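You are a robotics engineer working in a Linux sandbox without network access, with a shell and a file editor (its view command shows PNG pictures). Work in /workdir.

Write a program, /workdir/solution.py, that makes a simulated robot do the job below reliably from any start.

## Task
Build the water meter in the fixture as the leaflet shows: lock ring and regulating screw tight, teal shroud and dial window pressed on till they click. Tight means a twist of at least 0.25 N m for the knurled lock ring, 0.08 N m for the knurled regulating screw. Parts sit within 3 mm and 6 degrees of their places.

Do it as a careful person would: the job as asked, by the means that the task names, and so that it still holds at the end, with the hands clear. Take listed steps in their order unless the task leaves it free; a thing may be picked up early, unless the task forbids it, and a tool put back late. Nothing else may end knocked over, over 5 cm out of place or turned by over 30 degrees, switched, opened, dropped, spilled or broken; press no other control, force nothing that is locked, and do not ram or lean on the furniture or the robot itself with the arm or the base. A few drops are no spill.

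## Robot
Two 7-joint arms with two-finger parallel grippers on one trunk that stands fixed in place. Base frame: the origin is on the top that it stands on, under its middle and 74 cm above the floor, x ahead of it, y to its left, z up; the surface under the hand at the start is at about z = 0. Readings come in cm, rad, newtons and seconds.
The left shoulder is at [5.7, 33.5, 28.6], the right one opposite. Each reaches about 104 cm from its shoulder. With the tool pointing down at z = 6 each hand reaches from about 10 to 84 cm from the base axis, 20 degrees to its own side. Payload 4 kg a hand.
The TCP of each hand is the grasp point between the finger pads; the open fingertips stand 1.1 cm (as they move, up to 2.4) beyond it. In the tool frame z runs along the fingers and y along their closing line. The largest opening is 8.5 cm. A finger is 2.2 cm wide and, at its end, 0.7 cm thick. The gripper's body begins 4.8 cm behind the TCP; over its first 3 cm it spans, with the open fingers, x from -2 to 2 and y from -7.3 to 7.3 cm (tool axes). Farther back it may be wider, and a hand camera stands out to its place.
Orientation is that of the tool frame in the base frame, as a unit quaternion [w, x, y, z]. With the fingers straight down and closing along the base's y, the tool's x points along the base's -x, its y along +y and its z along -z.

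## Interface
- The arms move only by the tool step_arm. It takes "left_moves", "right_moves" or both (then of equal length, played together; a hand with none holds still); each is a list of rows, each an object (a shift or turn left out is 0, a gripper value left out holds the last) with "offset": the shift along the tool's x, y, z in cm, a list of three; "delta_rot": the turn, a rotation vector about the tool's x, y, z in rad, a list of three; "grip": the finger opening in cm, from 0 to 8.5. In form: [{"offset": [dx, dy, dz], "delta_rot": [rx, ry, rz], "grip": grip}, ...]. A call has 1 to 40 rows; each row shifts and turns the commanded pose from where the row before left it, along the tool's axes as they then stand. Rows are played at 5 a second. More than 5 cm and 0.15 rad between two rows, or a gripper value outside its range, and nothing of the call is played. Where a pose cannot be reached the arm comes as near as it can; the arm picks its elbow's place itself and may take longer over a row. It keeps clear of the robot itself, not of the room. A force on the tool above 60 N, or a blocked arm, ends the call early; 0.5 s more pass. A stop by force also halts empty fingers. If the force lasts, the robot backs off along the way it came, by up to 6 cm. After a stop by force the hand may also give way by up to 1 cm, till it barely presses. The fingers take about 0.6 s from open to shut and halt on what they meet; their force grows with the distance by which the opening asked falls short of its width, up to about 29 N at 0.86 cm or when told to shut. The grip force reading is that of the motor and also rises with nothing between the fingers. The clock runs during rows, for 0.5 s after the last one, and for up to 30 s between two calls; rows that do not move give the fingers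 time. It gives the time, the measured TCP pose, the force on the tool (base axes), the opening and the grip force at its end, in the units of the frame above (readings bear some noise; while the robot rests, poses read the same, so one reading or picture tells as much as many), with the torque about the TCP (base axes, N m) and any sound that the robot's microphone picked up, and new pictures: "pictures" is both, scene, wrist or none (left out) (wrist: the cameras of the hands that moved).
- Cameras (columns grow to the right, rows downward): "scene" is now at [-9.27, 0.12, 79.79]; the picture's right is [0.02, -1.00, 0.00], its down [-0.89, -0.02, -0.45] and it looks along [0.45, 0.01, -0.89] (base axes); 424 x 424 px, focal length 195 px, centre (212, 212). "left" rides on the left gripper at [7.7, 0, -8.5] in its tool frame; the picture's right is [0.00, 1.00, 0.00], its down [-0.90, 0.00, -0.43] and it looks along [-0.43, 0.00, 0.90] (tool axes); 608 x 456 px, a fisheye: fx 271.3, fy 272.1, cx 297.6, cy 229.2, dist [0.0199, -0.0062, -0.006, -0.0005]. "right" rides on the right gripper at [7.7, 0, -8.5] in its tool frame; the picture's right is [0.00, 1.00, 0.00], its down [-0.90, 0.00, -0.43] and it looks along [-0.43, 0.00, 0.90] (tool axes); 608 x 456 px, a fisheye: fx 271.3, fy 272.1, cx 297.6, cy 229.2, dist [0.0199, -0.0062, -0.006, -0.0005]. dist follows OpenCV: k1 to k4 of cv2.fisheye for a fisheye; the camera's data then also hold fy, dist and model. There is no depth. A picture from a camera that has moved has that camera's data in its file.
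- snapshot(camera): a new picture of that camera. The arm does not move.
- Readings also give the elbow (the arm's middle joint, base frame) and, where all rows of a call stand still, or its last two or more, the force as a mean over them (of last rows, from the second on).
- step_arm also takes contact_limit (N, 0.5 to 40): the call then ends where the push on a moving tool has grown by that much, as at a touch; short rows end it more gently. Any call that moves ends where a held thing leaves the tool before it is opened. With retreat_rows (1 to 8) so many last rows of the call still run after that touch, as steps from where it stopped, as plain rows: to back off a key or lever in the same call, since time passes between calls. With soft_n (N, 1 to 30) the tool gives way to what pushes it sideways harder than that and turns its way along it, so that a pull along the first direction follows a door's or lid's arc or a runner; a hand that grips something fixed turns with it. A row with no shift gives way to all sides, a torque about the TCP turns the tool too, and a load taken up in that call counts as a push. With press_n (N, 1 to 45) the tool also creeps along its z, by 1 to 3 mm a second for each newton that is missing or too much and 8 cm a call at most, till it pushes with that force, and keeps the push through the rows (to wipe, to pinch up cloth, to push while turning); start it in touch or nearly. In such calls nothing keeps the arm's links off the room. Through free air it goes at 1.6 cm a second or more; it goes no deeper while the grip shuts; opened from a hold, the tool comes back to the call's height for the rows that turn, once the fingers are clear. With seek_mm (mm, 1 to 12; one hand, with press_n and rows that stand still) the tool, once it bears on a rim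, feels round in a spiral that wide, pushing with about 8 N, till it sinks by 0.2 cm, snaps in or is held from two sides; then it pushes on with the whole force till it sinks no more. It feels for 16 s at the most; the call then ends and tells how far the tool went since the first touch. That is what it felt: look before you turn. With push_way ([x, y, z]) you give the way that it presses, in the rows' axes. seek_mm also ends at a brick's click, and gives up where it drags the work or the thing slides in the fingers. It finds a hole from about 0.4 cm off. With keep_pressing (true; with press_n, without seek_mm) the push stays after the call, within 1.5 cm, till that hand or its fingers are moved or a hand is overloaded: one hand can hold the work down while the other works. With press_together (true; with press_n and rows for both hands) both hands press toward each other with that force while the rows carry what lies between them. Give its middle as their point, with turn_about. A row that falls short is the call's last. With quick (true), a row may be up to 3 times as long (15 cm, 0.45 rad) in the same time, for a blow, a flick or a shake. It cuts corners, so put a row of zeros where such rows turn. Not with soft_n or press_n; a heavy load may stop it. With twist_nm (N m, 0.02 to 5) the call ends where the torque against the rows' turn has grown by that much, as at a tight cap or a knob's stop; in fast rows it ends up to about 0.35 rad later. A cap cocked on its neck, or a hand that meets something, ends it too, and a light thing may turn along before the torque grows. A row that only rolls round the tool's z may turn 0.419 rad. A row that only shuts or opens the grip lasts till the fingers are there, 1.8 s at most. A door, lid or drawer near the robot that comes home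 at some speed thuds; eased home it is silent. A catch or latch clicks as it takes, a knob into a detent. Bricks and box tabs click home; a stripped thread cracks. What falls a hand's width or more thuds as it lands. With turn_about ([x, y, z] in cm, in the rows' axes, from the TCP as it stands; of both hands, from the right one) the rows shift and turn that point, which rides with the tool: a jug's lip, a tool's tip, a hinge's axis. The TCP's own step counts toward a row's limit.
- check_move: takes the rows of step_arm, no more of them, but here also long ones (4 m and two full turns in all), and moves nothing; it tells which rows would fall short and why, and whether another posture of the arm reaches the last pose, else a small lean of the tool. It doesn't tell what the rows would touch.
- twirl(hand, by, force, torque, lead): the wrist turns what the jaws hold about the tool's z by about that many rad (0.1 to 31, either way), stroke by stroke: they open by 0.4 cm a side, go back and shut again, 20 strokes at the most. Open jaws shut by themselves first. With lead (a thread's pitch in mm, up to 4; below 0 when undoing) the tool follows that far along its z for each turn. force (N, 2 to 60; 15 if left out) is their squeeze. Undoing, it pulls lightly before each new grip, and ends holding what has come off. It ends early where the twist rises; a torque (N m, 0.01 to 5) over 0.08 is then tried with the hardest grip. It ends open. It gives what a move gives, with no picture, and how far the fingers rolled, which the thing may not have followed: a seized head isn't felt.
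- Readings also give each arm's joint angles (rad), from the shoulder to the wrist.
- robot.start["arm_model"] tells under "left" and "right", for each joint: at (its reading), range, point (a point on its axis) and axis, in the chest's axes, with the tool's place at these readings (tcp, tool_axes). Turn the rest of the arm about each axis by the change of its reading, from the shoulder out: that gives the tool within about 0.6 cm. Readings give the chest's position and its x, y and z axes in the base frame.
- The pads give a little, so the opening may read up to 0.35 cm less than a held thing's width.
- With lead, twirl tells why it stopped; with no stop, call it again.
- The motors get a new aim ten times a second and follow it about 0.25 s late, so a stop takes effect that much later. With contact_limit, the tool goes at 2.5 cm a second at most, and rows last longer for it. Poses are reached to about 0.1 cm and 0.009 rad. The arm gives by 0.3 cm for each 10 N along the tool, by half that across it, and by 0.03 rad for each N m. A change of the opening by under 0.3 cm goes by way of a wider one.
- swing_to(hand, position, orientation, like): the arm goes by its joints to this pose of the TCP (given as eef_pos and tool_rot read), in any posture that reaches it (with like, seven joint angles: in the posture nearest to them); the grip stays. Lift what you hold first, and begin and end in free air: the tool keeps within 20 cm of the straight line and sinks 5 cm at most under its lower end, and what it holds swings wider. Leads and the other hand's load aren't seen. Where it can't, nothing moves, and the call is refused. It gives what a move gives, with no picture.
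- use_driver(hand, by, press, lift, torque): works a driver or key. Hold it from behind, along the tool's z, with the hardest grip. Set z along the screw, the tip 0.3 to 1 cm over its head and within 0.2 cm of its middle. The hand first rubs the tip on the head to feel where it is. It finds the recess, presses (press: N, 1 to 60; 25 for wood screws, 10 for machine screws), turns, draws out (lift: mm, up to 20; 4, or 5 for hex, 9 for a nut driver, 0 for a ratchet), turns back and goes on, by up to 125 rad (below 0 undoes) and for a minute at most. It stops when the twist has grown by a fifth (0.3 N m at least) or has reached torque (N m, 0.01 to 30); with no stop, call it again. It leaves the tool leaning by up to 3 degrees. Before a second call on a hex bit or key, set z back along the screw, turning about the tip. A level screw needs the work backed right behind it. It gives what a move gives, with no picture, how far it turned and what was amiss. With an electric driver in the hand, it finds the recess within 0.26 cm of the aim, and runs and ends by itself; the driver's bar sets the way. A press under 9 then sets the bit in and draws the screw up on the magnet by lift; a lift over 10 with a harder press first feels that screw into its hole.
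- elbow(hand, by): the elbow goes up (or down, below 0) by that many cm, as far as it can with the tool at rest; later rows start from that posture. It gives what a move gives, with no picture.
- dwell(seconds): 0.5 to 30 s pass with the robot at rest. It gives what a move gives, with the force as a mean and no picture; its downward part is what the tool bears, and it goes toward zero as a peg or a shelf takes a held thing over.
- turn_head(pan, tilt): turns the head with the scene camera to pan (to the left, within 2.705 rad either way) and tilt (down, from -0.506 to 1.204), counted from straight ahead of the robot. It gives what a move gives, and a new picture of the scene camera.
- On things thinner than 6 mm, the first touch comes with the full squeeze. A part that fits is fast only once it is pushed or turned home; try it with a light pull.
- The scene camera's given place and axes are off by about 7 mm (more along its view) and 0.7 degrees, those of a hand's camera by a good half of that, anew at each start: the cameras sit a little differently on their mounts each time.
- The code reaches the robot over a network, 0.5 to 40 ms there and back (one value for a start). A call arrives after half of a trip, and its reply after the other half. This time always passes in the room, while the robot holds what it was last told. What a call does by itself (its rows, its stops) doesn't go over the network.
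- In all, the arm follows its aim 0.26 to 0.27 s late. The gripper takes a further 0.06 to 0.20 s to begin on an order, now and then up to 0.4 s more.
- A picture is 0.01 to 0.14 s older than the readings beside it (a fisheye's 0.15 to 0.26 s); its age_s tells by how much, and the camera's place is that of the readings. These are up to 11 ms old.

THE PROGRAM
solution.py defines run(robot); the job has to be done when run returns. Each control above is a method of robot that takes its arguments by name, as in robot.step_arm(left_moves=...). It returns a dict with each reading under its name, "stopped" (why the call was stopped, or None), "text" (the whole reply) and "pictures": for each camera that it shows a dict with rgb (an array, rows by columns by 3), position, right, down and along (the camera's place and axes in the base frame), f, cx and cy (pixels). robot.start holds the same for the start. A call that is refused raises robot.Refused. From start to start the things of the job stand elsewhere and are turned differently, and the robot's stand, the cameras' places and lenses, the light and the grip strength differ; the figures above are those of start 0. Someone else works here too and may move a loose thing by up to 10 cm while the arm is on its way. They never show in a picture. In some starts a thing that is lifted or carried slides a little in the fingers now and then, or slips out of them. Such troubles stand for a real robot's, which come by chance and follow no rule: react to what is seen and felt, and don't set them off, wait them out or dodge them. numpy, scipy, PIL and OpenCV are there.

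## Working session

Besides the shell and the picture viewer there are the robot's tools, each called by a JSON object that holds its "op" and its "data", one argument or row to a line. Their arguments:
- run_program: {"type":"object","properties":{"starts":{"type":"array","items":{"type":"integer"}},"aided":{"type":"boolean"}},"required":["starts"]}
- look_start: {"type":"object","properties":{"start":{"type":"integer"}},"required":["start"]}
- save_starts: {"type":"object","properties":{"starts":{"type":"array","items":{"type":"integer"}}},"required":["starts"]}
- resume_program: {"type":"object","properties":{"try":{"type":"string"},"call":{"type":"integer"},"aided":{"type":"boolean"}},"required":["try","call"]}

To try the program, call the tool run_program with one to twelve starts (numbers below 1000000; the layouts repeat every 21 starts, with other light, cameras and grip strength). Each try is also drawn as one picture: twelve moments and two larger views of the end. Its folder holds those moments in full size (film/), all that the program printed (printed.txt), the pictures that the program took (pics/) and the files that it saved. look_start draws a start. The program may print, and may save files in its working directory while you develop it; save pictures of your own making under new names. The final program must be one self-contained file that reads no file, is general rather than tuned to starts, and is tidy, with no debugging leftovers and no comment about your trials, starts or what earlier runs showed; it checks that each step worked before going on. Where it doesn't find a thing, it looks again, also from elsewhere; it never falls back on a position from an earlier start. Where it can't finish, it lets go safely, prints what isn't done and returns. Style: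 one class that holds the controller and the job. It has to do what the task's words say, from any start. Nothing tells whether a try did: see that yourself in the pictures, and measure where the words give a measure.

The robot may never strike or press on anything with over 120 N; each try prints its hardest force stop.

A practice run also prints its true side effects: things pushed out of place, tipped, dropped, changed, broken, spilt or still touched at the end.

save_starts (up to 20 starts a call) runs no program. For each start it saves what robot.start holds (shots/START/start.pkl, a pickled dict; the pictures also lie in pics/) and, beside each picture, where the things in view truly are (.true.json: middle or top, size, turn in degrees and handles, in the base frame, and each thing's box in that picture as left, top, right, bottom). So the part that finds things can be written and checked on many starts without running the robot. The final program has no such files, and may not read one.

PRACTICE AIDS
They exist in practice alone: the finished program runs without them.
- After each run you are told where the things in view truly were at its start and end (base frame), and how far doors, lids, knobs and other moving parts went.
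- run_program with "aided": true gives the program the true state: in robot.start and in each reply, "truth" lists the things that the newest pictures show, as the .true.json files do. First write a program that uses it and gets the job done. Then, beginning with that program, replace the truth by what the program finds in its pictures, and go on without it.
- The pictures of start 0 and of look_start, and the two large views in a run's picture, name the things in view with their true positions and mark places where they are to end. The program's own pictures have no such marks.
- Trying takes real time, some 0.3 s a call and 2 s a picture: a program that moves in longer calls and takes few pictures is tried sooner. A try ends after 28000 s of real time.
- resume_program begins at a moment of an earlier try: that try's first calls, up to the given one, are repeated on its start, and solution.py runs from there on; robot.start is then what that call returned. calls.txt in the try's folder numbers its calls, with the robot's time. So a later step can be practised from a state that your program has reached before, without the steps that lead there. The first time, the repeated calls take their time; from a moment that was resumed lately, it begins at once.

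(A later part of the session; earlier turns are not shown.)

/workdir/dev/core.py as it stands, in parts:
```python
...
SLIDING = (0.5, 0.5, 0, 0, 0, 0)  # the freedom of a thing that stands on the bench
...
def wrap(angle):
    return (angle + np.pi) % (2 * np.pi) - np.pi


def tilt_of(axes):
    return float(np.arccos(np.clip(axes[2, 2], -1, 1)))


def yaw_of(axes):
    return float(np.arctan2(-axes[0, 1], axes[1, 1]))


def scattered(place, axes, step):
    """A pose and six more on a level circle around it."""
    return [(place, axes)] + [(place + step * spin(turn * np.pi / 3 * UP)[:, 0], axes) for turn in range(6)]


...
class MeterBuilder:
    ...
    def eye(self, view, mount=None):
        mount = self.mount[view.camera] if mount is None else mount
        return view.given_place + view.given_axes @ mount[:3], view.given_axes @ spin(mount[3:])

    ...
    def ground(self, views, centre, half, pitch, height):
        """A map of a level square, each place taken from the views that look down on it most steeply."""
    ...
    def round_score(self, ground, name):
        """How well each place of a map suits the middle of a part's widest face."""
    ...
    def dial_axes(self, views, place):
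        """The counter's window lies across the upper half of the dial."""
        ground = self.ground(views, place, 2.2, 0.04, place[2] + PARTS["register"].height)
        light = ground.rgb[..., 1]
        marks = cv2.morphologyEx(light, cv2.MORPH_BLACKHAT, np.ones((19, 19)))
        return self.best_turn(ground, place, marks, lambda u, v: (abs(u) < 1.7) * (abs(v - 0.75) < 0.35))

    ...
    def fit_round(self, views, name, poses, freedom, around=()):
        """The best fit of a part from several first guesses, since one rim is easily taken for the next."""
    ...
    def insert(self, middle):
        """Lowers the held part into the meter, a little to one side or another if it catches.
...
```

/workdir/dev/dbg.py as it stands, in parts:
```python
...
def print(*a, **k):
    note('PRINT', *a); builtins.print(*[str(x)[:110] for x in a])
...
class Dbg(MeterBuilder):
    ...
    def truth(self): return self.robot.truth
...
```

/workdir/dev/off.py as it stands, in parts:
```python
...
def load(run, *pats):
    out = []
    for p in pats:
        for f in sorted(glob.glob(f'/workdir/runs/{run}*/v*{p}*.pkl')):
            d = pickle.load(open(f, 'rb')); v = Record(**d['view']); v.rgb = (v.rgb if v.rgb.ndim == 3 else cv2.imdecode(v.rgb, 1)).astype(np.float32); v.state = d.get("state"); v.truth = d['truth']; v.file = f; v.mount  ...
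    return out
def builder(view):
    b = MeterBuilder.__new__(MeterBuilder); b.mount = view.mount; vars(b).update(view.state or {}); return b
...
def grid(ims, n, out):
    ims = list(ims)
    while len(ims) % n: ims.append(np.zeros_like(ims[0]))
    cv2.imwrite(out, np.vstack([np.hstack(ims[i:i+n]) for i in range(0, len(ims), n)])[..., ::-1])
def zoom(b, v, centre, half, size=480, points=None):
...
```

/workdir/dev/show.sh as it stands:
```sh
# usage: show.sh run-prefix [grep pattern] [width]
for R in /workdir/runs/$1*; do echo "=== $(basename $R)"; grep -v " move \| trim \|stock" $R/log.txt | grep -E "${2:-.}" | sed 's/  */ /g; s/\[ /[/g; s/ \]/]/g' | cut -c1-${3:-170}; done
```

{"op": "run_program", "data": {
  "starts": [22,45,46,48,49,50,52,53,54,56,57,58],
  "aided": true
}}

```text
start 22: the program ran to its end; ended at 1052 s after 620 calls; force stops 0; side effects: none; picture: runs/035_start22/film.png
truly, at the start (base frame, cm): brass meter body middle [19.3, 30.9, 1.8], turned -68.0 degrees; blue strainer ring middle [36.6, 19.6, 0.9], turned -113.0 degrees; black measuring chamber middle [30.0, 26.1, 0.9], turned -100.0 degrees; white impeller middle [35.9, 28.3, 1.4], turned -100.0 degrees; orange chamber cover middle [43.5, 24.1, 0.7], turned -66.0 degrees; red seal ring middle [42.5, 34.5, 1.0], turned -111.0 degrees; brass sealing plate middle [25.2, -11.9, 0.7], turned -68.0 degrees; steel shield ring middle [16.4, -20.5, 0.5], turned -81.0 degrees; dial register middle [37.2, -4.1, 1.6], turned -116.0 degrees; knurled lock ring middle [30.4, -32.3, 1.1], turned -57.0 degrees; teal shroud middle [25.1, -21.0, 1.4], turned -81.0 degrees; white dial window middle [43.1, -16.5, 0.7], turned -90.0 degrees; knurled regulating screw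 middle [42.0, -24.0, 1.8], turned -90.0 degrees; leaflet middle [58.5, -3.3, 13.3], turned -93.0 degrees
truly, at the end (base frame, cm): brass meter body middle [27.5, 5.1, 2.8], turned -90.0 degrees; dial register middle [27.5, 5.1, 6.8], turned -91.0 degrees; knurled lock ring middle [27.5, 5.1, 5.0], turned -52.0 degrees; teal shroud middle [27.5, 5.1, 7.5], turned -61.0 degrees; white dial window middle [27.5, 5.1, 9.2], turned -140.0 degrees; knurled regulating screw middle [27.4, 11.2, 4.6], turned -52.0 degrees
Stopped: the screw did not get tight (the grip shut on nothing). Not built in: screw.
built 12 time 1051.5 real 1422 cpu 36

start 45: the program ran to its end; ended at 1069 s after 585 calls; force stops 0; side effects: none; picture: runs/035_start45/film.png
truly, at the start (base frame, cm): brass meter body middle [21.9, 27.8, 1.8], turned -58.0 degrees; blue strainer ring middle [45.4, 8.3, 0.9], turned -74.0 degrees; black measuring chamber middle [33.5, 26.8, 0.9], turned -95.0 degrees; white impeller middle [45.6, 27.7, 1.4], turned -111.0 degrees; orange chamber cover middle [43.8, 19.4, 0.7], turned -67.0 degrees; red seal ring middle [41.3, 38.0, 0.6], turned -86.0 degrees; brass sealing plate middle [15.1, -1.9, 0.7], turned -99.0 degrees; steel shield ring middle [16.0, -19.4, 0.5], turned -83.0 degrees; dial register middle [36.6, -5.1, 1.6], turned -93.0 degrees; knurled lock ring middle [25.2, -31.5, 1.1], turned -55.0 degrees; teal shroud middle [31.9, -19.7, 1.4], turned -51.0 degrees; white dial window middle [44.4, -5.9, 0.7], turned -103.0 degrees; knurled regulating screw middle [42.0, -24.0, 1.8], turned -90.0 degrees; leaflet middle [61.1, 1.3, 13.3], turned -93.0 degrees
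truly, at the end (base frame, cm): brass meter body middle [27.5, 5.1, 2.8], turned -89.0 degrees; dial register middle [27.4, 5.1, 6.8], turned -88.0 degrees; knurled lock ring middle [27.5, 5.1, 5.0], turned 120.0 degrees; teal shroud middle [27.5, 5.1, 7.5], turned -21.0 degrees; white dial window middle [27.5, 5.1, 9.2], turned -73.0 degrees; knurled regulating screw middle [27.4, 11.2, 4.6], turned 102.0 degrees
The meter is built.
built 13 time 1069.2 real 1430 cpu 36

start 46: the program ran to its end; ended at 1134 s after 663 calls; force stops 0; side effects: none; picture: runs/035_start46/film.png
truly, at the start (base frame, cm): brass meter body middle [22.4, 29.1, 1.8], turned -53.0 degrees; blue strainer ring middle [35.4, 15.7, 0.9], turned -75.0 degrees; black measuring chamber middle [35.4, 28.6, 0.9], turned -112.0 degrees; white impeller middle [42.2, 24.5, 1.4], turned -103.0 degrees; orange chamber cover middle [42.1, 11.7, 0.7], turned -81.0 degrees; red seal ring middle [41.9, 38.5, 0.6], turned -96.0 degrees; brass sealing plate middle [23.4, -10.6, 0.7], turned -114.0 degrees; steel shield ring middle [16.0, -13.9, 0.5], turned -96.0 degrees; dial register middle [31.9, -12.0, 1.6], turned -83.0 degrees; knurled lock ring middle [29.8, -29.1, 1.1], turned -116.0 degrees; teal shroud middle [32.6, -20.1, 1.4], turned -83.0 degrees; white dial window middle [39.8, -10.7, 0.7], turned -83.0 degrees; knurled regulating screw middle [42.0, -24.0, 1.8], turned -90.0 degrees; leaflet middle [59.1, 5.4, 13.3], turned -99.0 degrees
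truly, at the end (base frame, cm): brass meter body middle [27.5, 5.1, 2.8], turned -90.0 degrees; brass sealing plate middle [27.6, 5.0, 4.3], turned -104.0 degrees; steel shield ring middle [27.6, 5.1, 4.5], turned -71.0 degrees; dial register middle [27.4, 5.1, 6.8], turned -95.0 degrees; knurled lock ring middle [27.5, 5.1, 5.0], turned -115.0 degrees; teal shroud middle [27.5, 5.1, 7.5], turned -53.0 degrees; white dial window middle [27.5, 5.1, 9.2], turned -53.0 degrees; knurled regulating screw middle [27.5, 11.2, 4.6], turned 114.0 degrees
The meter is built.
built 13 time 1133.9 real 1585 cpu 38

start 48: the program ran to its end; ended at 1191 s after 517 calls; force stops 0; side effects: none; picture: runs/035_start48/film.png
truly, at the start (base frame, cm): brass meter body middle [9.7, 17.7, 1.8], turned -66.0 degrees; blue strainer ring middle [28.3, 19.3, 0.9], turned -81.0 degrees; black measuring chamber middle [24.1, 27.1, 0.9], turned -58.0 degrees; white impeller middle [27.9, 38.4, 1.4], turned -96.0 degrees; orange chamber cover middle [36.3, 19.4, 0.7], turned -81.0 degrees; red seal ring middle [36.4, 37.6, 0.6], turned -111.0 degrees; brass sealing plate middle [20.5, -12.8, 0.7], turned -88.0 degrees; steel shield ring middle [13.0, -11.9, 0.5], turned -105.0 degrees; dial register middle [32.4, -0.5, 1.6], turned -82.0 degrees; knurled lock ring middle [21.6, -29.7, 1.1], turned -88.0 degrees; teal shroud middle [32.5, -9.6, 1.4], turned -82.0 degrees; white dial window middle [44.5, -13.3, 0.7], turned -79.0 degrees; knurled regulating screw middle [37.0, -24.0, 1.8], turned -90.0 degrees; leaflet middle [54.2, 15.2, 13.3], turned -82.0 degrees
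truly, at the end (base frame, cm): brass meter body middle [13.7, 7.2, 3.0], turned -98.0 degrees; blue strainer ring middle [28.3, 19.3, 0.9], turned -81.0 degrees; black measuring chamber middle [24.1, 27.1, 0.9], turned -58.0 degrees; white impeller middle [27.9, 38.4, 1.4], turned -96.0 degrees; orange chamber cover middle [36.3, 19.4, 0.7], turned -81.0 degrees; red seal ring middle [36.4, 37.6, 0.6], turned -111.0 degrees; brass sealing plate middle [20.5, -12.8, 0.7], turned -88.0 degrees; steel shield ring middle [13.0, -11.9, 0.5], turned -105.0 degrees; dial register middle [32.4, -0.5, 1.6], turned -82.0 degrees; knurled lock ring middle [21.6, -29.7, 1.1], turned -88.0 degrees; teal shroud middle [32.5, -9.6, 1.4], turned -82.0 degrees; white dial window middle [44.5, -13.3, 0.7], turned -79.0 degrees; knurled regulating screw middle [37.0, -24.0, 1.8], turned -90.0 degrees
Trying again: the right hand did not get where it should (stopped in row 11 (right hand): the held thing left 
Trying again: the body did not stay in one place.
Trying again: the body did not stay in one place.
Trying again: the body did not stay in one place.
Trying again: the body did not stay in one place.
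Trying again: the body did not stay in one place.
Trying again: the body did not stay in one place.
Trying again: the body did not stay in one place.
Stopped: the body could not be put in. Not built in: body, strainer, chamber, impeller, cover, seal, plate, sh
built 0 time 1191.4 real 1245 cpu 78

start 49: the program ran to its end; ended at 873 s after 581 calls; force stops 0; side effects: none; picture: runs/035_start49/film.png
truly, at the start (base frame, cm): brass meter body middle [19.8, 25.4, 1.8], turned -102.0 degrees; blue strainer ring middle [40.9, 13.3, 0.9], turned -68.0 degrees; black measuring chamber middle [31.9, 26.8, 0.9], turned -54.0 degrees; white impeller middle [30.9, 36.3, 1.4], turned -120.0 degrees; orange chamber cover middle [40.8, 24.5, 0.7], turned -62.0 degrees; red seal ring middle [40.6, 39.1, 0.6], turned -71.0 degrees; brass sealing plate middle [17.3, -6.5, 0.7], turned -76.0 degrees; steel shield ring middle [24.7, -20.9, 0.5], turned -71.0 degrees; dial register middle [41.7, -4.1, 1.6], turned -57.0 degrees; knurled lock ring middle [14.6, -19.4, 1.1], turned -66.0 degrees; teal shroud middle [34.9, -17.3, 1.4], turned -117.0 degrees; white dial window middle [47.6, -15.7, 0.7], turned -111.0 degrees; knurled regulating screw middle [42.0, -24.0, 1.8], turned -90.0 degrees; leaflet middle [59.9, 12.4, 13.3], turned -96.0 degrees
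truly, at the end (base frame, cm): brass meter body middle [27.5, 5.1, 2.8], turned -90.0 degrees; dial register middle [27.4, 5.1, 6.8], turned -90.0 degrees; knurled lock ring middle [27.5, 5.1, 5.0], turned -74.0 degrees; teal shroud middle [27.5, 5.1, 7.5], turned -87.0 degrees; white dial window middle [27.5, 5.1, 9.2], turned -41.0 degrees; knurled regulating screw middle [27.3, 11.4, 5.0], turned -151.0 degrees
Trying again: the right hand did not get where it should (stopped in row 12 (right hand): the held thing left 
Trying again: the fingers did not get the screw.
Stopped: the screw did not get tight (the grip shut on nothing). Not built in: screw.
built 12 time 873.3 real 1163 cpu 38

start 50: the program ran to its end; ended at 1220 s after 705 calls; force stops 0; side effects: none; picture: runs/035_start50/film.png
truly, at the start (base frame, cm): brass meter body middle [13.5, 15.3, 1.8], turned -65.0 degrees; blue strainer ring middle [35.5, 22.8, 0.9], turned -62.0 degrees; black measuring chamber middle [22.1, 32.2, 0.9], turned -125.0 degrees; white impeller middle [29.9, 36.4, 1.4], turned -53.0 degrees; orange chamber cover middle [37.8, 10.5, 0.7], turned -67.0 degrees; red seal ring middle [39.1, 36.0, 0.6], turned -74.0 degrees; brass sealing plate middle [22.2, -11.8, 0.7], turned -76.0 degrees; steel shield ring middle [20.9, -20.3, 0.5], turned -109.0 degrees; dial register middle [42.4, -3.4, 1.6], turned -113.0 degrees; knurled lock ring middle [26.1, -29.2, 1.1], turned -119.0 degrees; teal shroud middle [34.8, -15.6, 1.4], turned -72.0 degrees; white dial window middle [43.6, -14.4, 0.7], turned -99.0 degrees; knurled regulating screw middle [42.0, -24.0, 1.8], turned -90.0 degrees; leaflet middle [61.6, 11.4, 13.3], turned -89.0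 degrees
truly, at the end (base frame, cm): brass meter body middle [27.5, 4.9, 2.8], turned -90.0 degrees; dial register middle [27.4, 4.9, 6.8], turned -90.0 degrees; knurled lock ring middle [27.5, 4.9, 5.0], turned -114.0 degrees; teal shroud middle [27.5, 4.9, 7.5], turned -42.0 degrees; white dial window middle [27.5, 4.9, 9.2], turned -67.0 degrees; knurled regulating screw middle [27.4, 11.0, 4.6], turned 98.0 degrees
Trying again: the left hand did not get where it should (stopped in row 7 (left hand): the held thing left the
Trying again: the left hand did not get where it should (stopped in row 8 (left hand): the held thing left the
The meter is built.
built 13 time 1220.0 real 1684 cpu 40

start 52: the program ran to its end; ended at 799 s after 504 calls; force stops 0; side effects: none; picture: runs/035_start52/film.png
truly, at the start (base frame, cm): brass meter body middle [19.0, 24.3, 1.8], turned -73.0 degrees; blue strainer ring middle [30.4, 14.9, 0.9], turned -91.0 degrees; black measuring chamber middle [36.5, 13.4, 0.9], turned -91.0 degrees; white impeller middle [30.0, 30.9, 1.4], turned -77.0 degrees; orange chamber cover middle [29.8, 22.7, 0.7], turned -104.0 degrees; red seal ring middle [37.9, 31.4, 0.8], turned -90.0 degrees; brass sealing plate middle [33.4, -5.2, 0.7], turned -120.0 degrees; steel shield ring middle [17.3, -22.2, 0.5], turned -60.0 degrees; dial register middle [26.0, -15.2, 1.6], turned -85.0 degrees; knurled lock ring middle [23.7, -33.8, 1.1], turned -90.0 degrees; teal shroud middle [27.7, -23.5, 1.4], turned -77.0 degrees; white dial window middle [34.7, -15.1, 0.7], turned -89.0 degrees; knurled regulating screw middle [37.0, -29.0, 1.8], turned -90.0 degrees; leaflet middle [52.6, -0.2, 13.3], turned -90.0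 degrees
truly, at the end (base frame, cm): brass meter body middle [22.5, 0.0, 2.8], turned -90.0 degrees; black measuring chamber middle [22.4, 0.0, 2.4], turned -122.0 degrees; white impeller middle [34.1, 31.2, 1.0], turned -85.0 degrees; orange chamber cover middle [29.8, 22.7, 0.7], turned -104.0 degrees; red seal ring middle [38.2, 31.4, 0.7], turned -92.0 degrees; brass sealing plate middle [33.4, -5.2, 0.7], turned -120.0 degrees; steel shield ring middle [17.3, -22.2, 0.5], turned -60.0 degrees; dial register middle [26.0, -15.2, 1.6], turned -85.0 degrees; knurled lock ring middle [23.7, -33.8, 1.1], turned -90.0 degrees; teal shroud middle [27.7, -23.5, 1.4], turned -77.0 degrees; white dial window middle [34.7, -15.1, 0.7], turned -89.0 degrees; knurled regulating screw middle [37.0, -29.0, 1.8], turned -90.0 degrees
Trying again: the right hand did not get where it should (stopped in row 3 (right hand): the held thing left t
Trying again: the fingers did not get the impeller.
Trying again: the impeller was not found.
Trying again: no arm gets there.
Trying again: no arm gets there.
Trying again: no arm gets there.
Trying again: no arm gets there.
Trying again: no arm gets there.
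Stopped: the impeller could not be put in. Not built in: impeller, cover, seal, plate, shield, lock, register,
built 3 time 799.0 real 999 cpu 135

start 53: the program ran to its end; ended at 1142 s after 653 calls; force stops 0; side effects: none; picture: runs/035_start53/film.png
truly, at the start (base frame, cm): brass meter body middle [11.6, 16.7, 1.8], turned -94.0 degrees; blue strainer ring middle [33.3, 13.3, 0.9], turned -70.0 degrees; black measuring chamber middle [21.1, 24.5, 0.9], turned -112.0 degrees; white impeller middle [27.5, 28.2, 1.4], turned -63.0 degrees; orange chamber cover middle [40.4, 19.7, 0.7], turned -73.0 degrees; red seal ring middle [36.6, 28.0, 1.0], turned -89.0 degrees; brass sealing plate middle [12.3, -5.2, 0.7], turned -101.0 degrees; steel shield ring middle [20.1, -16.2, 0.5], turned -93.0 degrees; dial register middle [28.2, -14.5, 1.6], turned -87.0 degrees; knurled lock ring middle [18.2, -35.6, 1.1], turned -117.0 degrees; teal shroud middle [29.4, -27.2, 1.4], turned -89.0 degrees; white dial window middle [36.4, -11.9, 0.7], turned -77.0 degrees; knurled regulating screw middle [37.0, -29.0, 1.8], turned -90.0 degrees; leaflet middle [55.9, -1.3, 13.3], turned -85.0 degrees
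truly, at the end (base frame, cm): brass meter body middle [22.4, 0.1, 2.8], turned -90.0 degrees; dial register middle [22.4, 0.1, 6.8], turned -91.0 degrees; knurled lock ring middle [22.4, 0.1, 5.0], turned -53.0 degrees; teal shroud middle [22.4, 0.1, 7.5], turned -80.0 degrees; white dial window middle [22.4, 0.1, 9.2], turned -47.0 degrees; knurled regulating screw middle [22.4, 6.2, 4.6], turned 113.0 degrees
Trying again: the fingers did not get the chamber.
The meter is built.
built 13 time 1142.3 real 1483 cpu 38

start 54: the program ran to its end; ended at 1672 s after 846 calls; force stops 0; side effects: none; picture: runs/035_start54/film.png
truly, at the start (base frame, cm): brass meter body middle [23.4, 28.6, 1.8], turned -79.0 degrees; blue strainer ring middle [43.0, 18.3, 0.9], turned -68.0 degrees; black measuring chamber middle [34.2, 28.9, 0.9], turned -116.0 degrees; white impeller middle [35.9, 36.5, 1.4], turned -103.0 degrees; orange chamber cover middle [41.2, 25.9, 0.7], turned -103.0 degrees; red seal ring middle [42.8, 38.1, 0.6], turned -110.0 degrees; brass sealing plate middle [19.2, -11.0, 0.7], turned -92.0 degrees; steel shield ring middle [26.5, -14.6, 0.5], turned -78.0 degrees; dial register middle [37.2, -4.8, 1.6], turned -100.0 degrees; knurled lock ring middle [14.8, -26.5, 1.1], turned -102.0 degrees; teal shroud middle [34.9, -16.4, 1.4], turned -90.0 degrees; white dial window middle [48.9, -12.8, 0.7], turned -72.0 degrees; knurled regulating screw middle [42.0, -24.0, 1.8], turned -90.0 degrees; leaflet middle [61.2, 14.5, 13.3], turned -87.0 degrees
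truly, at the end (base frame, cm): brass meter body middle [27.5, 5.1, 2.8], turned -89.0 degrees; dial register middle [27.6, 5.1, 6.8], turned -89.0 degrees; knurled lock ring middle [27.5, 5.1, 5.0], turned -46.0 degrees; teal shroud middle [34.9, -16.4, 1.4], turned -90.0 degrees; white dial window middle [48.9, -12.8, 0.7], turned -72.0 degrees; knurled regulating screw middle [42.0, -24.0, 1.8], turned -90.0 degrees
Trying again: the fingers did not get the lock.
Trying again: the shroud did not stay in one place.
Trying again: the shroud did not stay in one place.
Trying again: the shroud did not stay in one place.
Trying again: the shroud did not stay in one place.
Trying again: the shroud did not stay in one place.
Trying again: the shroud did not stay in one place.
Trying again: the shroud did not stay in one place.
Trying again: the shroud did not stay in one place.
Stopped: the shroud could not be put in. Not built in: shroud, window, screw.
built 10 time 1672.0 real 1765 cpu 57

start 56: the program ran to its end; ended at 1202 s after 693 calls; force stops 0; side effects: none; picture: runs/035_start56/film.png
truly, at the start (base frame, cm): brass meter body middle [38.9, -20.4, 1.8], turned -39.0 degrees; blue strainer ring middle [35.7, -4.1, 0.9], turned 11.0 degrees; black measuring chamber middle [23.2, -9.6, 0.9], turned -24.0 degrees; white impeller middle [18.0, -0.2, 1.4], turned -11.0 degrees; orange chamber cover middle [35.4, 8.1, 0.7], turned 7.0 degrees; red seal ring middle [19.6, 7.5, 1.0], turned -28.0 degrees; brass sealing plate middle [62.2, -18.5, 0.7], turned 22.0 degrees; dial register middle [66.6, -9.9, 1.6], turned -29.0 degrees; knurled lock ring middle [84.5, -14.2, 1.1], turned 17.0 degrees; teal shroud middle [72.0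, -1.3, 1.4], turned -8.0 degrees; white dial window middle [65.2, 6.7, 0.7], turned 1.0 degrees; knurled regulating screw middle [79.0, 7.0, 1.8], turned 0.0 degrees; leaflet middle [56.8, 21.9, 13.3], turned 1.0 degrees
truly, at the end (base frame, cm): brass meter body middle [50.0, -7.5, 2.8], turned 1.0 degrees; dial register middle [50.0, -7.5, 6.8], turned -5.0 degrees; knurled lock ring middle [50.0, -7.5, 5.0], turned 7.0 degrees; teal shroud middle [50.0, -7.5, 7.5], turned -8.0 degrees; white dial window middle [50.0, -7.5, 9.2], turned -8.0 degrees; knurled regulating screw middle [43.9, -7.6, 4.6], turned -155.0 degrees; leaflet middle [56.8, 21.9, 13.3], turned 1.0 degrees
The meter is built.
built 13 time 1201.8 real 1554 cpu 39

start 57: the program ran to its end; ended at 1158 s after 680 calls; force stops 0; side effects: none; picture: runs/035_start57/film.png
truly, at the start (base frame, cm): brass meter body middle [22.8, 28.5, 1.8], turned -66.0 degrees; blue strainer ring middle [43.3, 17.5, 0.9], turned -120.0 degrees; black measuring chamber middle [35.4, 27.5, 0.9], turned -76.0 degrees; white impeller middle [32.3, 33.5, 1.4], turned -92.0 degrees; orange chamber cover middle [42.5, 10.4, 0.7], turned -112.0 degrees; red seal ring middle [41.6, 38.3, 0.6], turned -97.0 degrees; brass sealing plate middle [16.2, -11.4, 0.7], turned -78.0 degrees; steel shield ring middle [23.9, -14.5, 0.5], turned -108.0 degrees; dial register middle [41.3, -6.4, 1.6], turned -73.0 degrees; knurled lock ring middle [20.1, -28.5, 1.1], turned -103.0 degrees; teal shroud middle [32.9, -19.5, 1.4], turned -89.0 degrees; white dial window middle [43.0, -14.2, 0.7], turned -89.0 degrees; knurled regulating screw middle [42.0, -24.0, 1.8], turned -90.0 degrees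; leaflet middle [59.0, 6.1, 13.3], turned -89.0 degrees
truly, at the end (base frame, cm): brass meter body middle [27.5, 5.0, 2.8], turned -89.0 degrees; dial register middle [27.5, 5.0, 6.8], turned -88.0 degrees; knurled lock ring middle [27.5, 5.0, 5.0], turned -98.0 degrees; teal shroud middle [27.5, 5.0, 7.5], turned -52.0 degrees; white dial window middle [27.5, 5.0, 9.2], turned -61.0 degrees; knurled regulating screw middle [27.4, 11.1, 4.6], turned 104.0 degrees
Trying again: the left hand did not get where it should (stopped in row 3 (left hand): the held thing left the
Trying again: the right hand did not get where it should (stopped in row 5 (right hand): the held thing left t
The meter is built.
built 13 time 1158.3 real 1544 cpu 39

start 58: the program ran to its end; ended at 1234 s after 742 calls; force stops 0; side effects: none; picture: runs/035_start58/film.png
truly, at the start (base frame, cm): brass meter body middle [24.2, -16.7, 1.8], turned 16.0 degrees; blue strainer ring middle [31.5, 2.3, 0.9], turned -26.0 degrees; black measuring chamber middle [27.5, -7.4, 0.9], turned 19.0 degrees; white impeller middle [20.6, -0.6, 1.4], turned 17.0 degrees; orange chamber cover middle [42.9, 5.6, 0.7], turned -9.0 degrees; red seal ring middle [24.7, 10.2, 0.6], turned -14.0 degrees; brass sealing plate middle [66.7, -18.7, 0.7], turned -13.0 degrees; steel shield ring middle [75.2, -17.1, 0.5], turned -17.0 degrees; dial register middle [53.0, 8.0, 1.6], turned 40.0 degrees; knurled lock ring middle [83.2, -17.8, 1.1], turned -4.0 degrees; teal shroud middle [66.2, -2.7, 1.4], turned 9.0 degrees; white dial window middle [67.0, 8.6, 0.7], turned 27.0 degrees; knurled regulating screw middle [79.0, 7.0, 1.8], turned 0.0 degrees; leaflet middle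 [58.2, 24.2, 13.3], turned 1.0 degrees
truly, at the end (base frame, cm): brass meter body middle [50.0, -7.5, 2.8], turned 0.0 degrees; dial register middle [50.0, -7.5, 6.8], turned -1.0 degrees; knurled lock ring middle [50.0, -7.5, 5.0], turned 136.0 degrees; teal shroud middle [50.0, -7.5, 7.5], turned -1.0 degrees; white dial window middle [50.0, -7.5, 9.2], turned -5.0 degrees; knurled regulating screw middle [43.9, -7.5, 4.6], turned -168.0 degrees; leaflet middle [58.2, 24.2, 13.3], turned 1.0 degrees
Trying again: the right hand did not get where it should (stopped in row 15 (right hand): the held thing left 
Trying again: the left hand did not get where it should (stopped in row 3 (left hand): the held thing left the
The meter is built.
built 13 time 1234.0 real 1585 cpu 42
```

```bash
cd /workdir; grep -h "DROPPED" runs/035_*/log.txt | sed 's/  */ /g'; grep -H "heard" runs/035_*/log.txt | sed 's/runs.035_//; s/.log.txt//; s/  */ /g' | tr '\n' ';' | cut -c1-1500; echo; grep -h "hold " runs/035_*/log.txt | awk '$5>0.17 || $5<-0.17' | sed 's/  */ /g'; bash dev/show.sh 035_start22 'screw|boss' | tail -12;  bash dev/show.sh 035_start49 'screw|boss' | tail -22; bash dev/show.sh 035_start54 'shroud' | head -12
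```

```text
DROPPED body from [22.47 5.08 6.11] rel meter [-0.03 0.09 6.11] to [13.7, 7.2, 3.0] [-1.7, 7.8] tilt 89
DROPPED screw from [33.37 -2.97 11.76] rel meter [ 5.89 -8.08 11.76] to [37.2, -11.9, 0.8] [-0.6, 2.2] tilt 43
DROPPED cover from [32.13 7.62 6.39] rel meter [4.69 2.59 6.39] to [37.8, 10.5, 0.7] [0.0, 1.5] tilt 0
DROPPED shield from [ 23.68 -10.11 5.27] rel meter [ -3.76 -15.15 5.27] to [22.3, -20.3, 0.5] [0.0, 1.0] tilt 0
DROPPED impeller from [29.95 31.21 4.38] rel meter [ 7.41 31.24 4.38] to [34.2, 31.4, 1.2] [-0.6, 2.9] tilt 110
DROPPED plate from [ 16.29 -11.48 3.22] rel meter [-11.23 -16.5 3.22] to [16.6, -11.7, 0.7] [0.0, 1.3] tilt 0
DROPPED window from [ 42.99 -14.29 1.96] rel meter [ 15.51 -19.16 1.96] to [42.9, -14.3, 0.7] [0.0, 1.3] tilt 0
DROPPED impeller from [48.81 -7.26 6.57] rel meter [-1.14 0.21 6.57] to [38.4, -4.8, 1.4] [0.0, 2.8] tilt 0
DROPPED screw from [78.37 6.25 5.75] rel meter [28.44 13.81 5.75] to [79.0, 6.9, 1.8] [0.9, 2.6] tilt 0
start22: >> 438 step_arm ['heard: snap'];start22: >> 486 step_arm ['heard: snap'];start45: >> 399 step_arm ['heard: snap'];start45: >> 445 step_arm ['heard: snap'];start46: >> 456 step_arm ['heard: snap'];start46: >> 505 step_arm ['heard: snap'];start49: >> 440 step_arm ['heard: snap'];start49: >> 487 step_arm ['heard: snap'];start50: >> 501 step_arm ['heard: snap'];start50: >> 553 step_arm ['heard: snap'];start53: >> 479 step_arm ['heard: snap'];start53: >> 528 step_arm ['heard: snap'];start56: >> 487 step_arm ['heard: snap'];start56: >> 536 step_arm ['heard: snap'];start57: >> 475 step_arm ['heard: snap'];start57: >> 538 step_arm ['heard: snap'];start58: >> 497 step_arm ['heard: snap'];start58: >> 552 step_arm ['heard: snap'];

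[632 #402] hold register 0.358 0.719 0.767 5.05
[840 #564] hold screw 0.204 0.474 0.714 1.69
[719 #461] hold shroud -0.19 0.411 0.659 5.86
[937 #575] twirl screw 11 [0.02 -0.02 -0.23] going
[946 #577] twirl screw 12 [0. -0.01 -0.16] going
[958 #582] twirl screw 13 [0.06 0.04 -0.11] going
[970 #587] twirl screw 14 [0. -0.04 -0.03] going
[979 #589] twirl screw 15 [0.05 0.04 -0.08] going
[989 #591] twirl screw 16 [0.03 0.01 -0.07] going
[999 #594] twirl screw 17 [0.06 -0.02 0.06] going
[1010 #599] twirl screw 18 [0.06 -0.01 0.06] going
[1022 #604] twirl screw 19 [-0.01 0. 0.1] going
[1034 #609] twirl screw 20 [0.04 -0.1 0.11] going
[1040 #614] twirl screw 21 [-0.03 -0.04 0.38] the grip shut on nothing
PRINT Stopped: the screw did not get tight (the grip shut on nothing). Not built in: screw.
=== 035_start49
[108 #66] boss ends [0.36, 0.57]
[128 #70] boss ends [0.33, 0.69]
CHECKPOINT screw 497
[775 #505] boss [-0.08 0.07 1.] 0.639
[780 #509] spot screw 0.897 0.0 [41.97 -24.03 0.9] 0.636
[787 #514] gripped screw 1.7 28.7 [0.03 0.03 -0.05]
[788 #516] held screw [-0.06 -0.03 3.17] 0.778 [-0.02 0.01 0.]
DROPPED screw from [33.37 -2.97 11.76] rel meter [5.89 -8.08 11.76] to [37.2, -11.9, 0.8] [-0.6, 2.2] tilt 43
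[800 #527] spot screw 0.766 0.0 [37.16 -11.76 0.] 0.673
[804 #531] spot screw 0.657 0.0 [37.42 -11.44 0.] 0.481
[815 #541] gripped screw 1.24 29.1 [0.05 0.04 0.31]
PRINT Trying again: the fingers did not get the screw.
[822 #548] spot screw 0.478 0.0 [37.56 -11.44 0.] 0.63
[833 #558] gripped screw 1.69 28.7 [-0.06 0.06 0.01]
[834 #560] held screw [-0.08 0.02 3.23] 0.714 [-0.08 -0.02 0.]
[840 #564] hold screw 0.204 0.474 0.714 1.69
[846 #569] lowered screw [-0.03 -0.09 -0.12] [-0.6, -0.4, 0.8] 1.69
[857 #573] twirl screw 0 [0.06 0. 0.4] going
[862 #575] twirl screw 1 [0.02 -0.02 0.87] the grip shut on nothing
PRINT Stopped: the screw did not get tight (the grip shut on nothing). Not built in: screw.
=== 035_start54
CHECKPOINT shroud 418
[688 #423] spot shroud 0.592 0.0 [34.86 -15.79 0.] 0.218
[688 #423] spot shroud 0.592 0.0 [34.86 -15.79 0.] 0.218
[688 #423] not spotted shroud 0.592
[701 #428] spot shroud 0.821 0.0 [34.92 -16.34 0.] 0.873
[713 #433] spot shroud 0.606 0.0 [34.93 -15.79 0.] 0.195
[713 #433] spot shroud 0.606 0.0 [34.93 -15.79 0.] 0.195
[713 #433] not spotted shroud 0.606
[725 #438] spot shroud 0.821 0.0 [34.92 -16.35 0.] 0.824
[737 #443] spot shroud 0.609 0.0 [34.9 -15.79 0.] 0.213
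[737 #443] spot shroud 0.609 0.0 [34.9 -15.79 0.] 0.213
```

```bash
cd /workdir; grep -H "TRUTH register\|TRUTH body" runs/035_*/log.txt | sed 's/runs.035_//; s/.log.txt//; s/  */ /g' | awk '{print $1, $2, $NF}' | tr '\n' ';'; echo; grep -h "body yaw\|boss ends" runs/035_start{22,45,46,49,50,53,56,57,58}/log.txt | grep -B1 "body yaw" | grep -v "^--" | cut -d']' -f2- | tr '\n' ';'; echo; grep -H "pressed\|lowered" runs/035_*/log.txt | sed 's/runs.035_//; s/.log.txt//; s/  */ /g; s/\[ /[/g; s/ \]/]/g' | awk '{k=$1" "$3" "$4; k=substr($1,1,7)" "$3" "$4; n[k]++} END {for (k in n) if (n[k]>1 || k ~ /pressed (s[et]|c|i|p|r|shi|b)/) print k, n[k]}' | sort | tr '\n' ';'; echo; grep -h "lowered window\|pressed window" runs/035_*/log.txt | sed 's/  */ /g' | cut -c1-70; cat > /tmp/v.py <<'EOF'
import sys; sys.path.insert(0,'/workdir/dev')
from off import *
ims=[]
for run, name, pats in (('035_start54','shroud',['shroud_approach']), ('035_start46','register',['register_approach', 'register_inspect']), ('035_start56','register',['register_approach']), ('035_start49','screw',['screw_approach']), ('035_start52','impeller',['impeller_approach']), ('035_start48','body',['body_approach'])):
    for p in pats:
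        vs = load(run, p); v = vs[1] if name in ('screw','impeller','body') else vs[0] if name=='shroud' else vs[-1]
        b = builder(v); t = v.truth[name]; print(run, name, t['centre'], t['yaw'], t['tilt'], np.degrees(tilt_of(-v.tool[1])), {k: t[k] for k in t if k not in ('centre','yaw','tilt','name')} if name == 'screw' else '')
        ims.append(zoom(b, v, np.array(t['centre']), 150 if name == 'body' else 75 if name in ('shroud','register') else 40, 450))
grid(ims, 4, '/tmp/a.png')
EOF
python /tmp/v.py
```

```text
start22:TRUTH body -90.0;start22:TRUTH register -90.0;start45:TRUTH body -90.0;start45:TRUTH register -89.0;start46:TRUTH body -90.0;start46:TRUTH register -97.0;start49:TRUTH body -90.0;start49:TRUTH register -90.0;start50:TRUTH body -90.0;start50:TRUTH register -90.0;start52:TRUTH body -90.0;start53:TRUTH body -90.0;start53:TRUTH register -91.0;start54:TRUTH body -90.0;start54:TRUTH register -89.0;start56:TRUTH body 0.0;start56:TRUTH register -5.0;start57:TRUTH body -90.0;start57:TRUTH register -90.0;start58:TRUTH body 0.0;start58:TRUTH register 0.0;

start22 lowered strainer 2;start46 lowered plate 2;start46 pressed seal 1;start54 lowered register 2;start57 lowered impeller 2;
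[746 #479] lowered window [-0.03 -0.04 0.04] [1.0, 0.1, 0.2] 5.75
[763 #488] pressed window -0.002 ['snap']
[718 #437] lowered window [ 0. -0.01 -0. ] [0.0, -0.7, 0.1] 5.83
[736 #447] pressed window 0.008 ['snap']
[772 #495] lowered window [0.05 0.02 0.1 ] [0.4, -0.3, -1.3] 5.85
[791 #507] pressed window -0.002 ['snap']
[741 #480] lowered window [0.03 0.04 0.09] [0.1, 0.2, 0.4] 5.86
[758 #489] pressed window 0.008 ['snap']
[849 #543] lowered window [ 0.06 -0.03 0.19] [-0.2, -0.7, -0.4] 5.85
[868 #555] pressed window -0.002 ['snap']
[808 #520] lowered window [ 0.05 -0.03 0.08] [-0.6, 0.4, -0.7] 5.81
[826 #530] pressed window -0.002 ['snap']
[797 #529] lowered window [0.05 0.03 0.15] [0.3, 0.1, -0.5] 5.79
[814 #538] pressed window -0.022 ['snap']
[804 #528] lowered window [ 0.03 -0.03 0.12] [-0.8, 0.2, 0.7] 5.79
[823 #540] pressed window -0.002 ['snap']
[805 #542] lowered window [ 0.03 -0.09 0.13] [0.3, 0.5, -0.2] 5.85
[824 #554] pressed window -0.012 ['snap']
035_start54 shroud [34.9, -16.4, 1.4] -90.0 0 0.3623276353926391 
035_start46 register [31.9, -12.0, 1.6] -83.0 0 0.3625713077924346 
035_start46 register [27.4, 5.0, 6.8] -97.0 0 8.537736462515939e-07 
035_start56 register [66.6, -9.9, 1.6] -29.0 0 0.11456488760331185 
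035_start49 screw [37.2, -11.9, 0.8] -71.0 43 0.11465132705308965 {'size': [1.7, 1.7, 1.7], 'foot_top_z': [-0.6, 2.2]}
035_start52 impeller [34.2, 31.4, 1.2] -85.0 110 0.4132218060348937 
035_start48 body [13.7, 7.2, 3.0] -98.0 89 0.3623162253009458 
```

View /tmp/a.png

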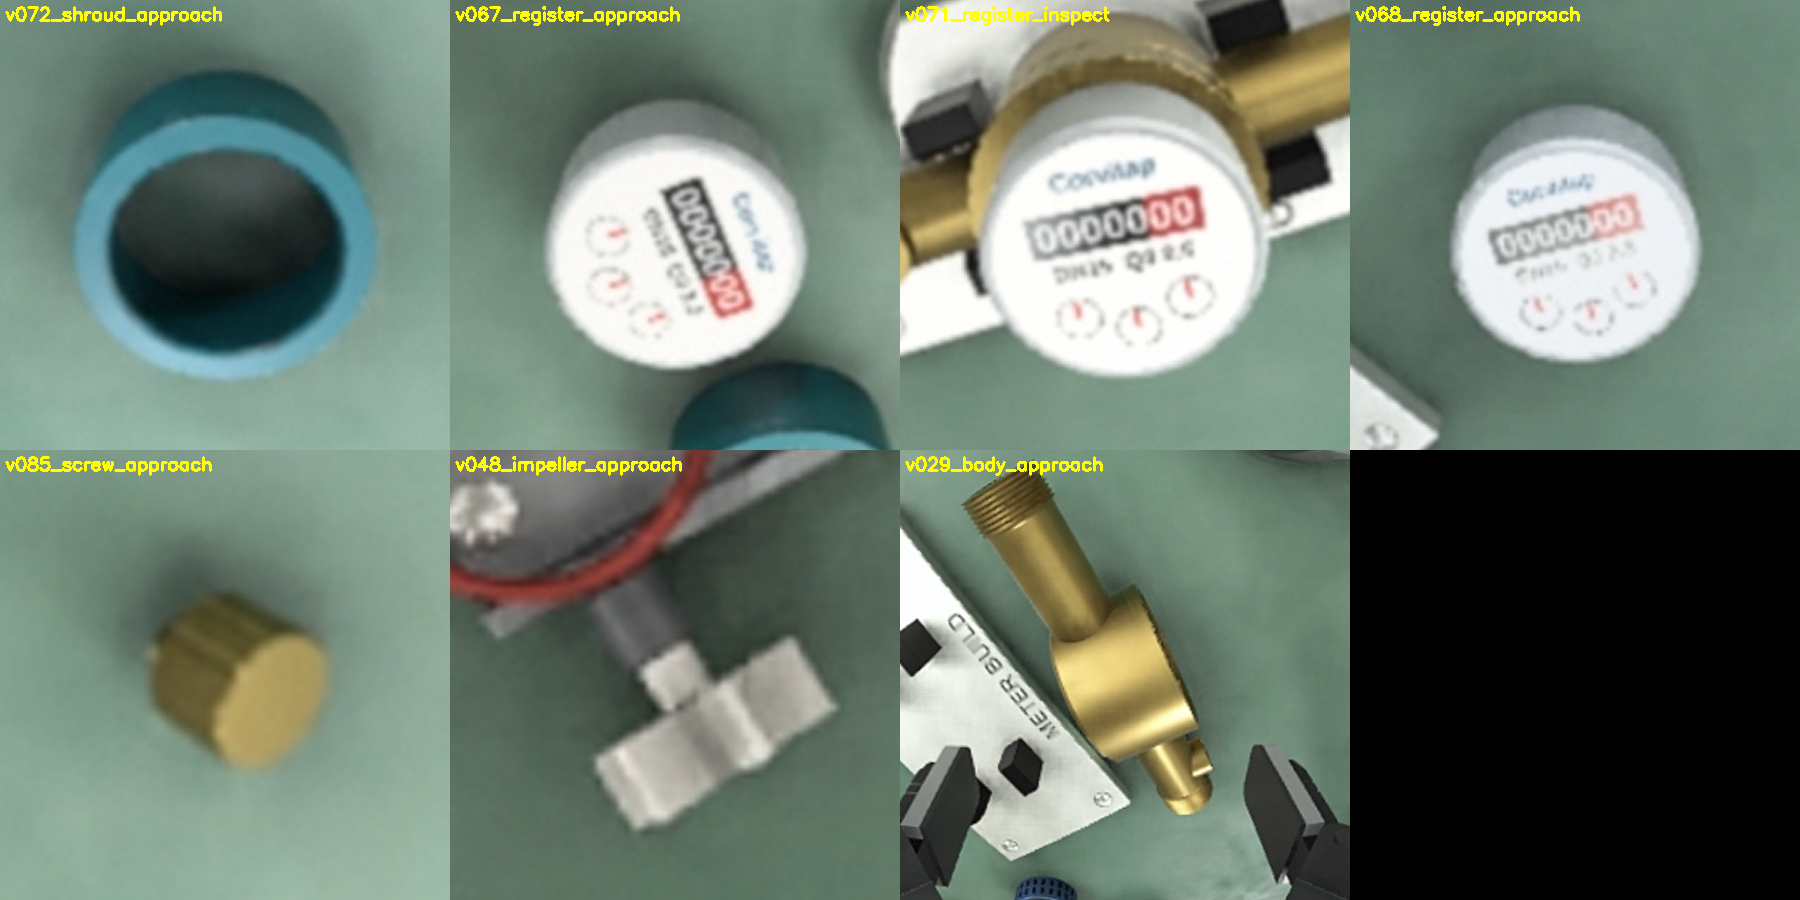

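```bash
cd /workdir; cat > /tmp/m5.py <<'EOF'
import sys; sys.path.insert(0,'/workdir/dev')
from off import *
for run in ['035_start46','035_start56','035_start45','035_start54','035_start22']:
    out = []
    for v in load(run, '_register_'):
        b = builder(v); t = v.truth['register']; c = np.array(t['centre']); c[2] = t['foot_top_z'][0]
        pose, share = b.fit_round([v], 'register', scattered(c, np.eye(3), .1), SLIDING)
        out.append(f"{v.file.split('_')[-1][:4]} true {t['yaw']:.0f} err {np.degrees(wrap(yaw_of(b.dial_axes([v], pose[0])) - np.radians(t['yaw']))):.0f} tool {np.degrees(yaw_of(v.tool[1])):.0f}")
    print(run, ' | '.join(out))
v = load('035_start54', 'shroud_approach')[0]; b = builder(v); t = np.array(v.truth['shroud']['centre'])
print(b.loose['shroud'][0], t)
g = b.ground([v], t, 6, 0.125, 2.7); s = b.round_score(g, 'shroud'); print((s[41:56:1, 41:56:1]*100).astype(int)); print(g.points[48,48])
print(b.fit_round([v], 'shroud', scattered(t*(1,1,0), np.eye(3), .1), SLIDING))
EOF
python /tmp/m5.py
```

```text
035_start46 appr true -83 err 1 tool -105 | pick true -83 err 1 tool -105 | hold true -96 err 0 tool -113 | insp true -97 err 1 tool -100 | insp true -97 err -1 tool 160
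035_start56 appr true -29 err 1 tool -135 | pick true -29 err 1 tool -135 | hold true -5 err 1 tool -107 | insp true -5 err 1 tool -120 | insp true -5 err 1 tool 140
035_start45 appr true -93 err -1 tool 105 | pick true -93 err -1 tool 105 | hold true -90 err 2 tool 109 | insp true -89 err 1 tool 100 | insp true -89 err 1 tool -160
035_start54 appr true -100 err 0 tool 105 | pick true -100 err 0 tool 105 | hold true -90 err 2 tool 115 | hold true -90 err 2 tool 115 | insp true -89 err 1 tool 100 | insp true -89 err 1 tool -160
035_start22 appr true -116 err 0 tool 105 | pick true -116 err 0 tool 105 | hold true -90 err 2 tool 131 | insp true -90 err 2 tool 100 | insp true -90 err 2 tool -160
[ 34.925 -16.33    0.   ] [ 34.9 -16.4   1.4]
[[ 0  1  2  3  4  4  5  5  5  5  5  4  3  3  2]
 [ 1  2  3  4  5  6  7  7  8  9  9  7  6  5  4]
 [ 1  3  4  5  6  7  9 10 12 14 14 13 10  8  7]
 [ 2  4  5  6  8 11 14 16 18 20 21 19 17 14 11]
 [ 3  4  5  7 12 20 27 29 27 27 28 27 25 21 18]
 [ 3  4  5  9 19 33 42 42 41 38 35 35 33 29 24]
 [ 3  4  6 11 25 41 52 52 48 46 43 41 40 37 32]
 [ 3  4  6 11 25 40 52 53 51 50 47 47 47 47 41]
 [ 3  5  7 11 20 32 42 48 51 54 52 54 55 54 46]
 [ 3  5  7 11 16 25 35 44 49 52 54 57 58 53 43]
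 [ 2  4  7 10 14 19 26 33 41 46 49 53 53 46 36]
 [ 1  3  5  8 12 16 21 27 34 38 42 44 43 37 28]
 [ 0  1  3  6  9 13 17 22 27 30 33 36 36 32 26]
 [ 0  0  2  4  6 10 13 17 20 22 24 27 28 27 24]
 [ 0  0  0  1  3  5  8 10 12 14 16 18 19 19 18]]
[ 34.962 -16.337   2.7  ]
((array([ 34.873, -16.427,   0.   ]), array([[1., 0., 0.],
       [0., 1., 0.],
       [0., 0., 1.]])), 0.6228571428571429)
```

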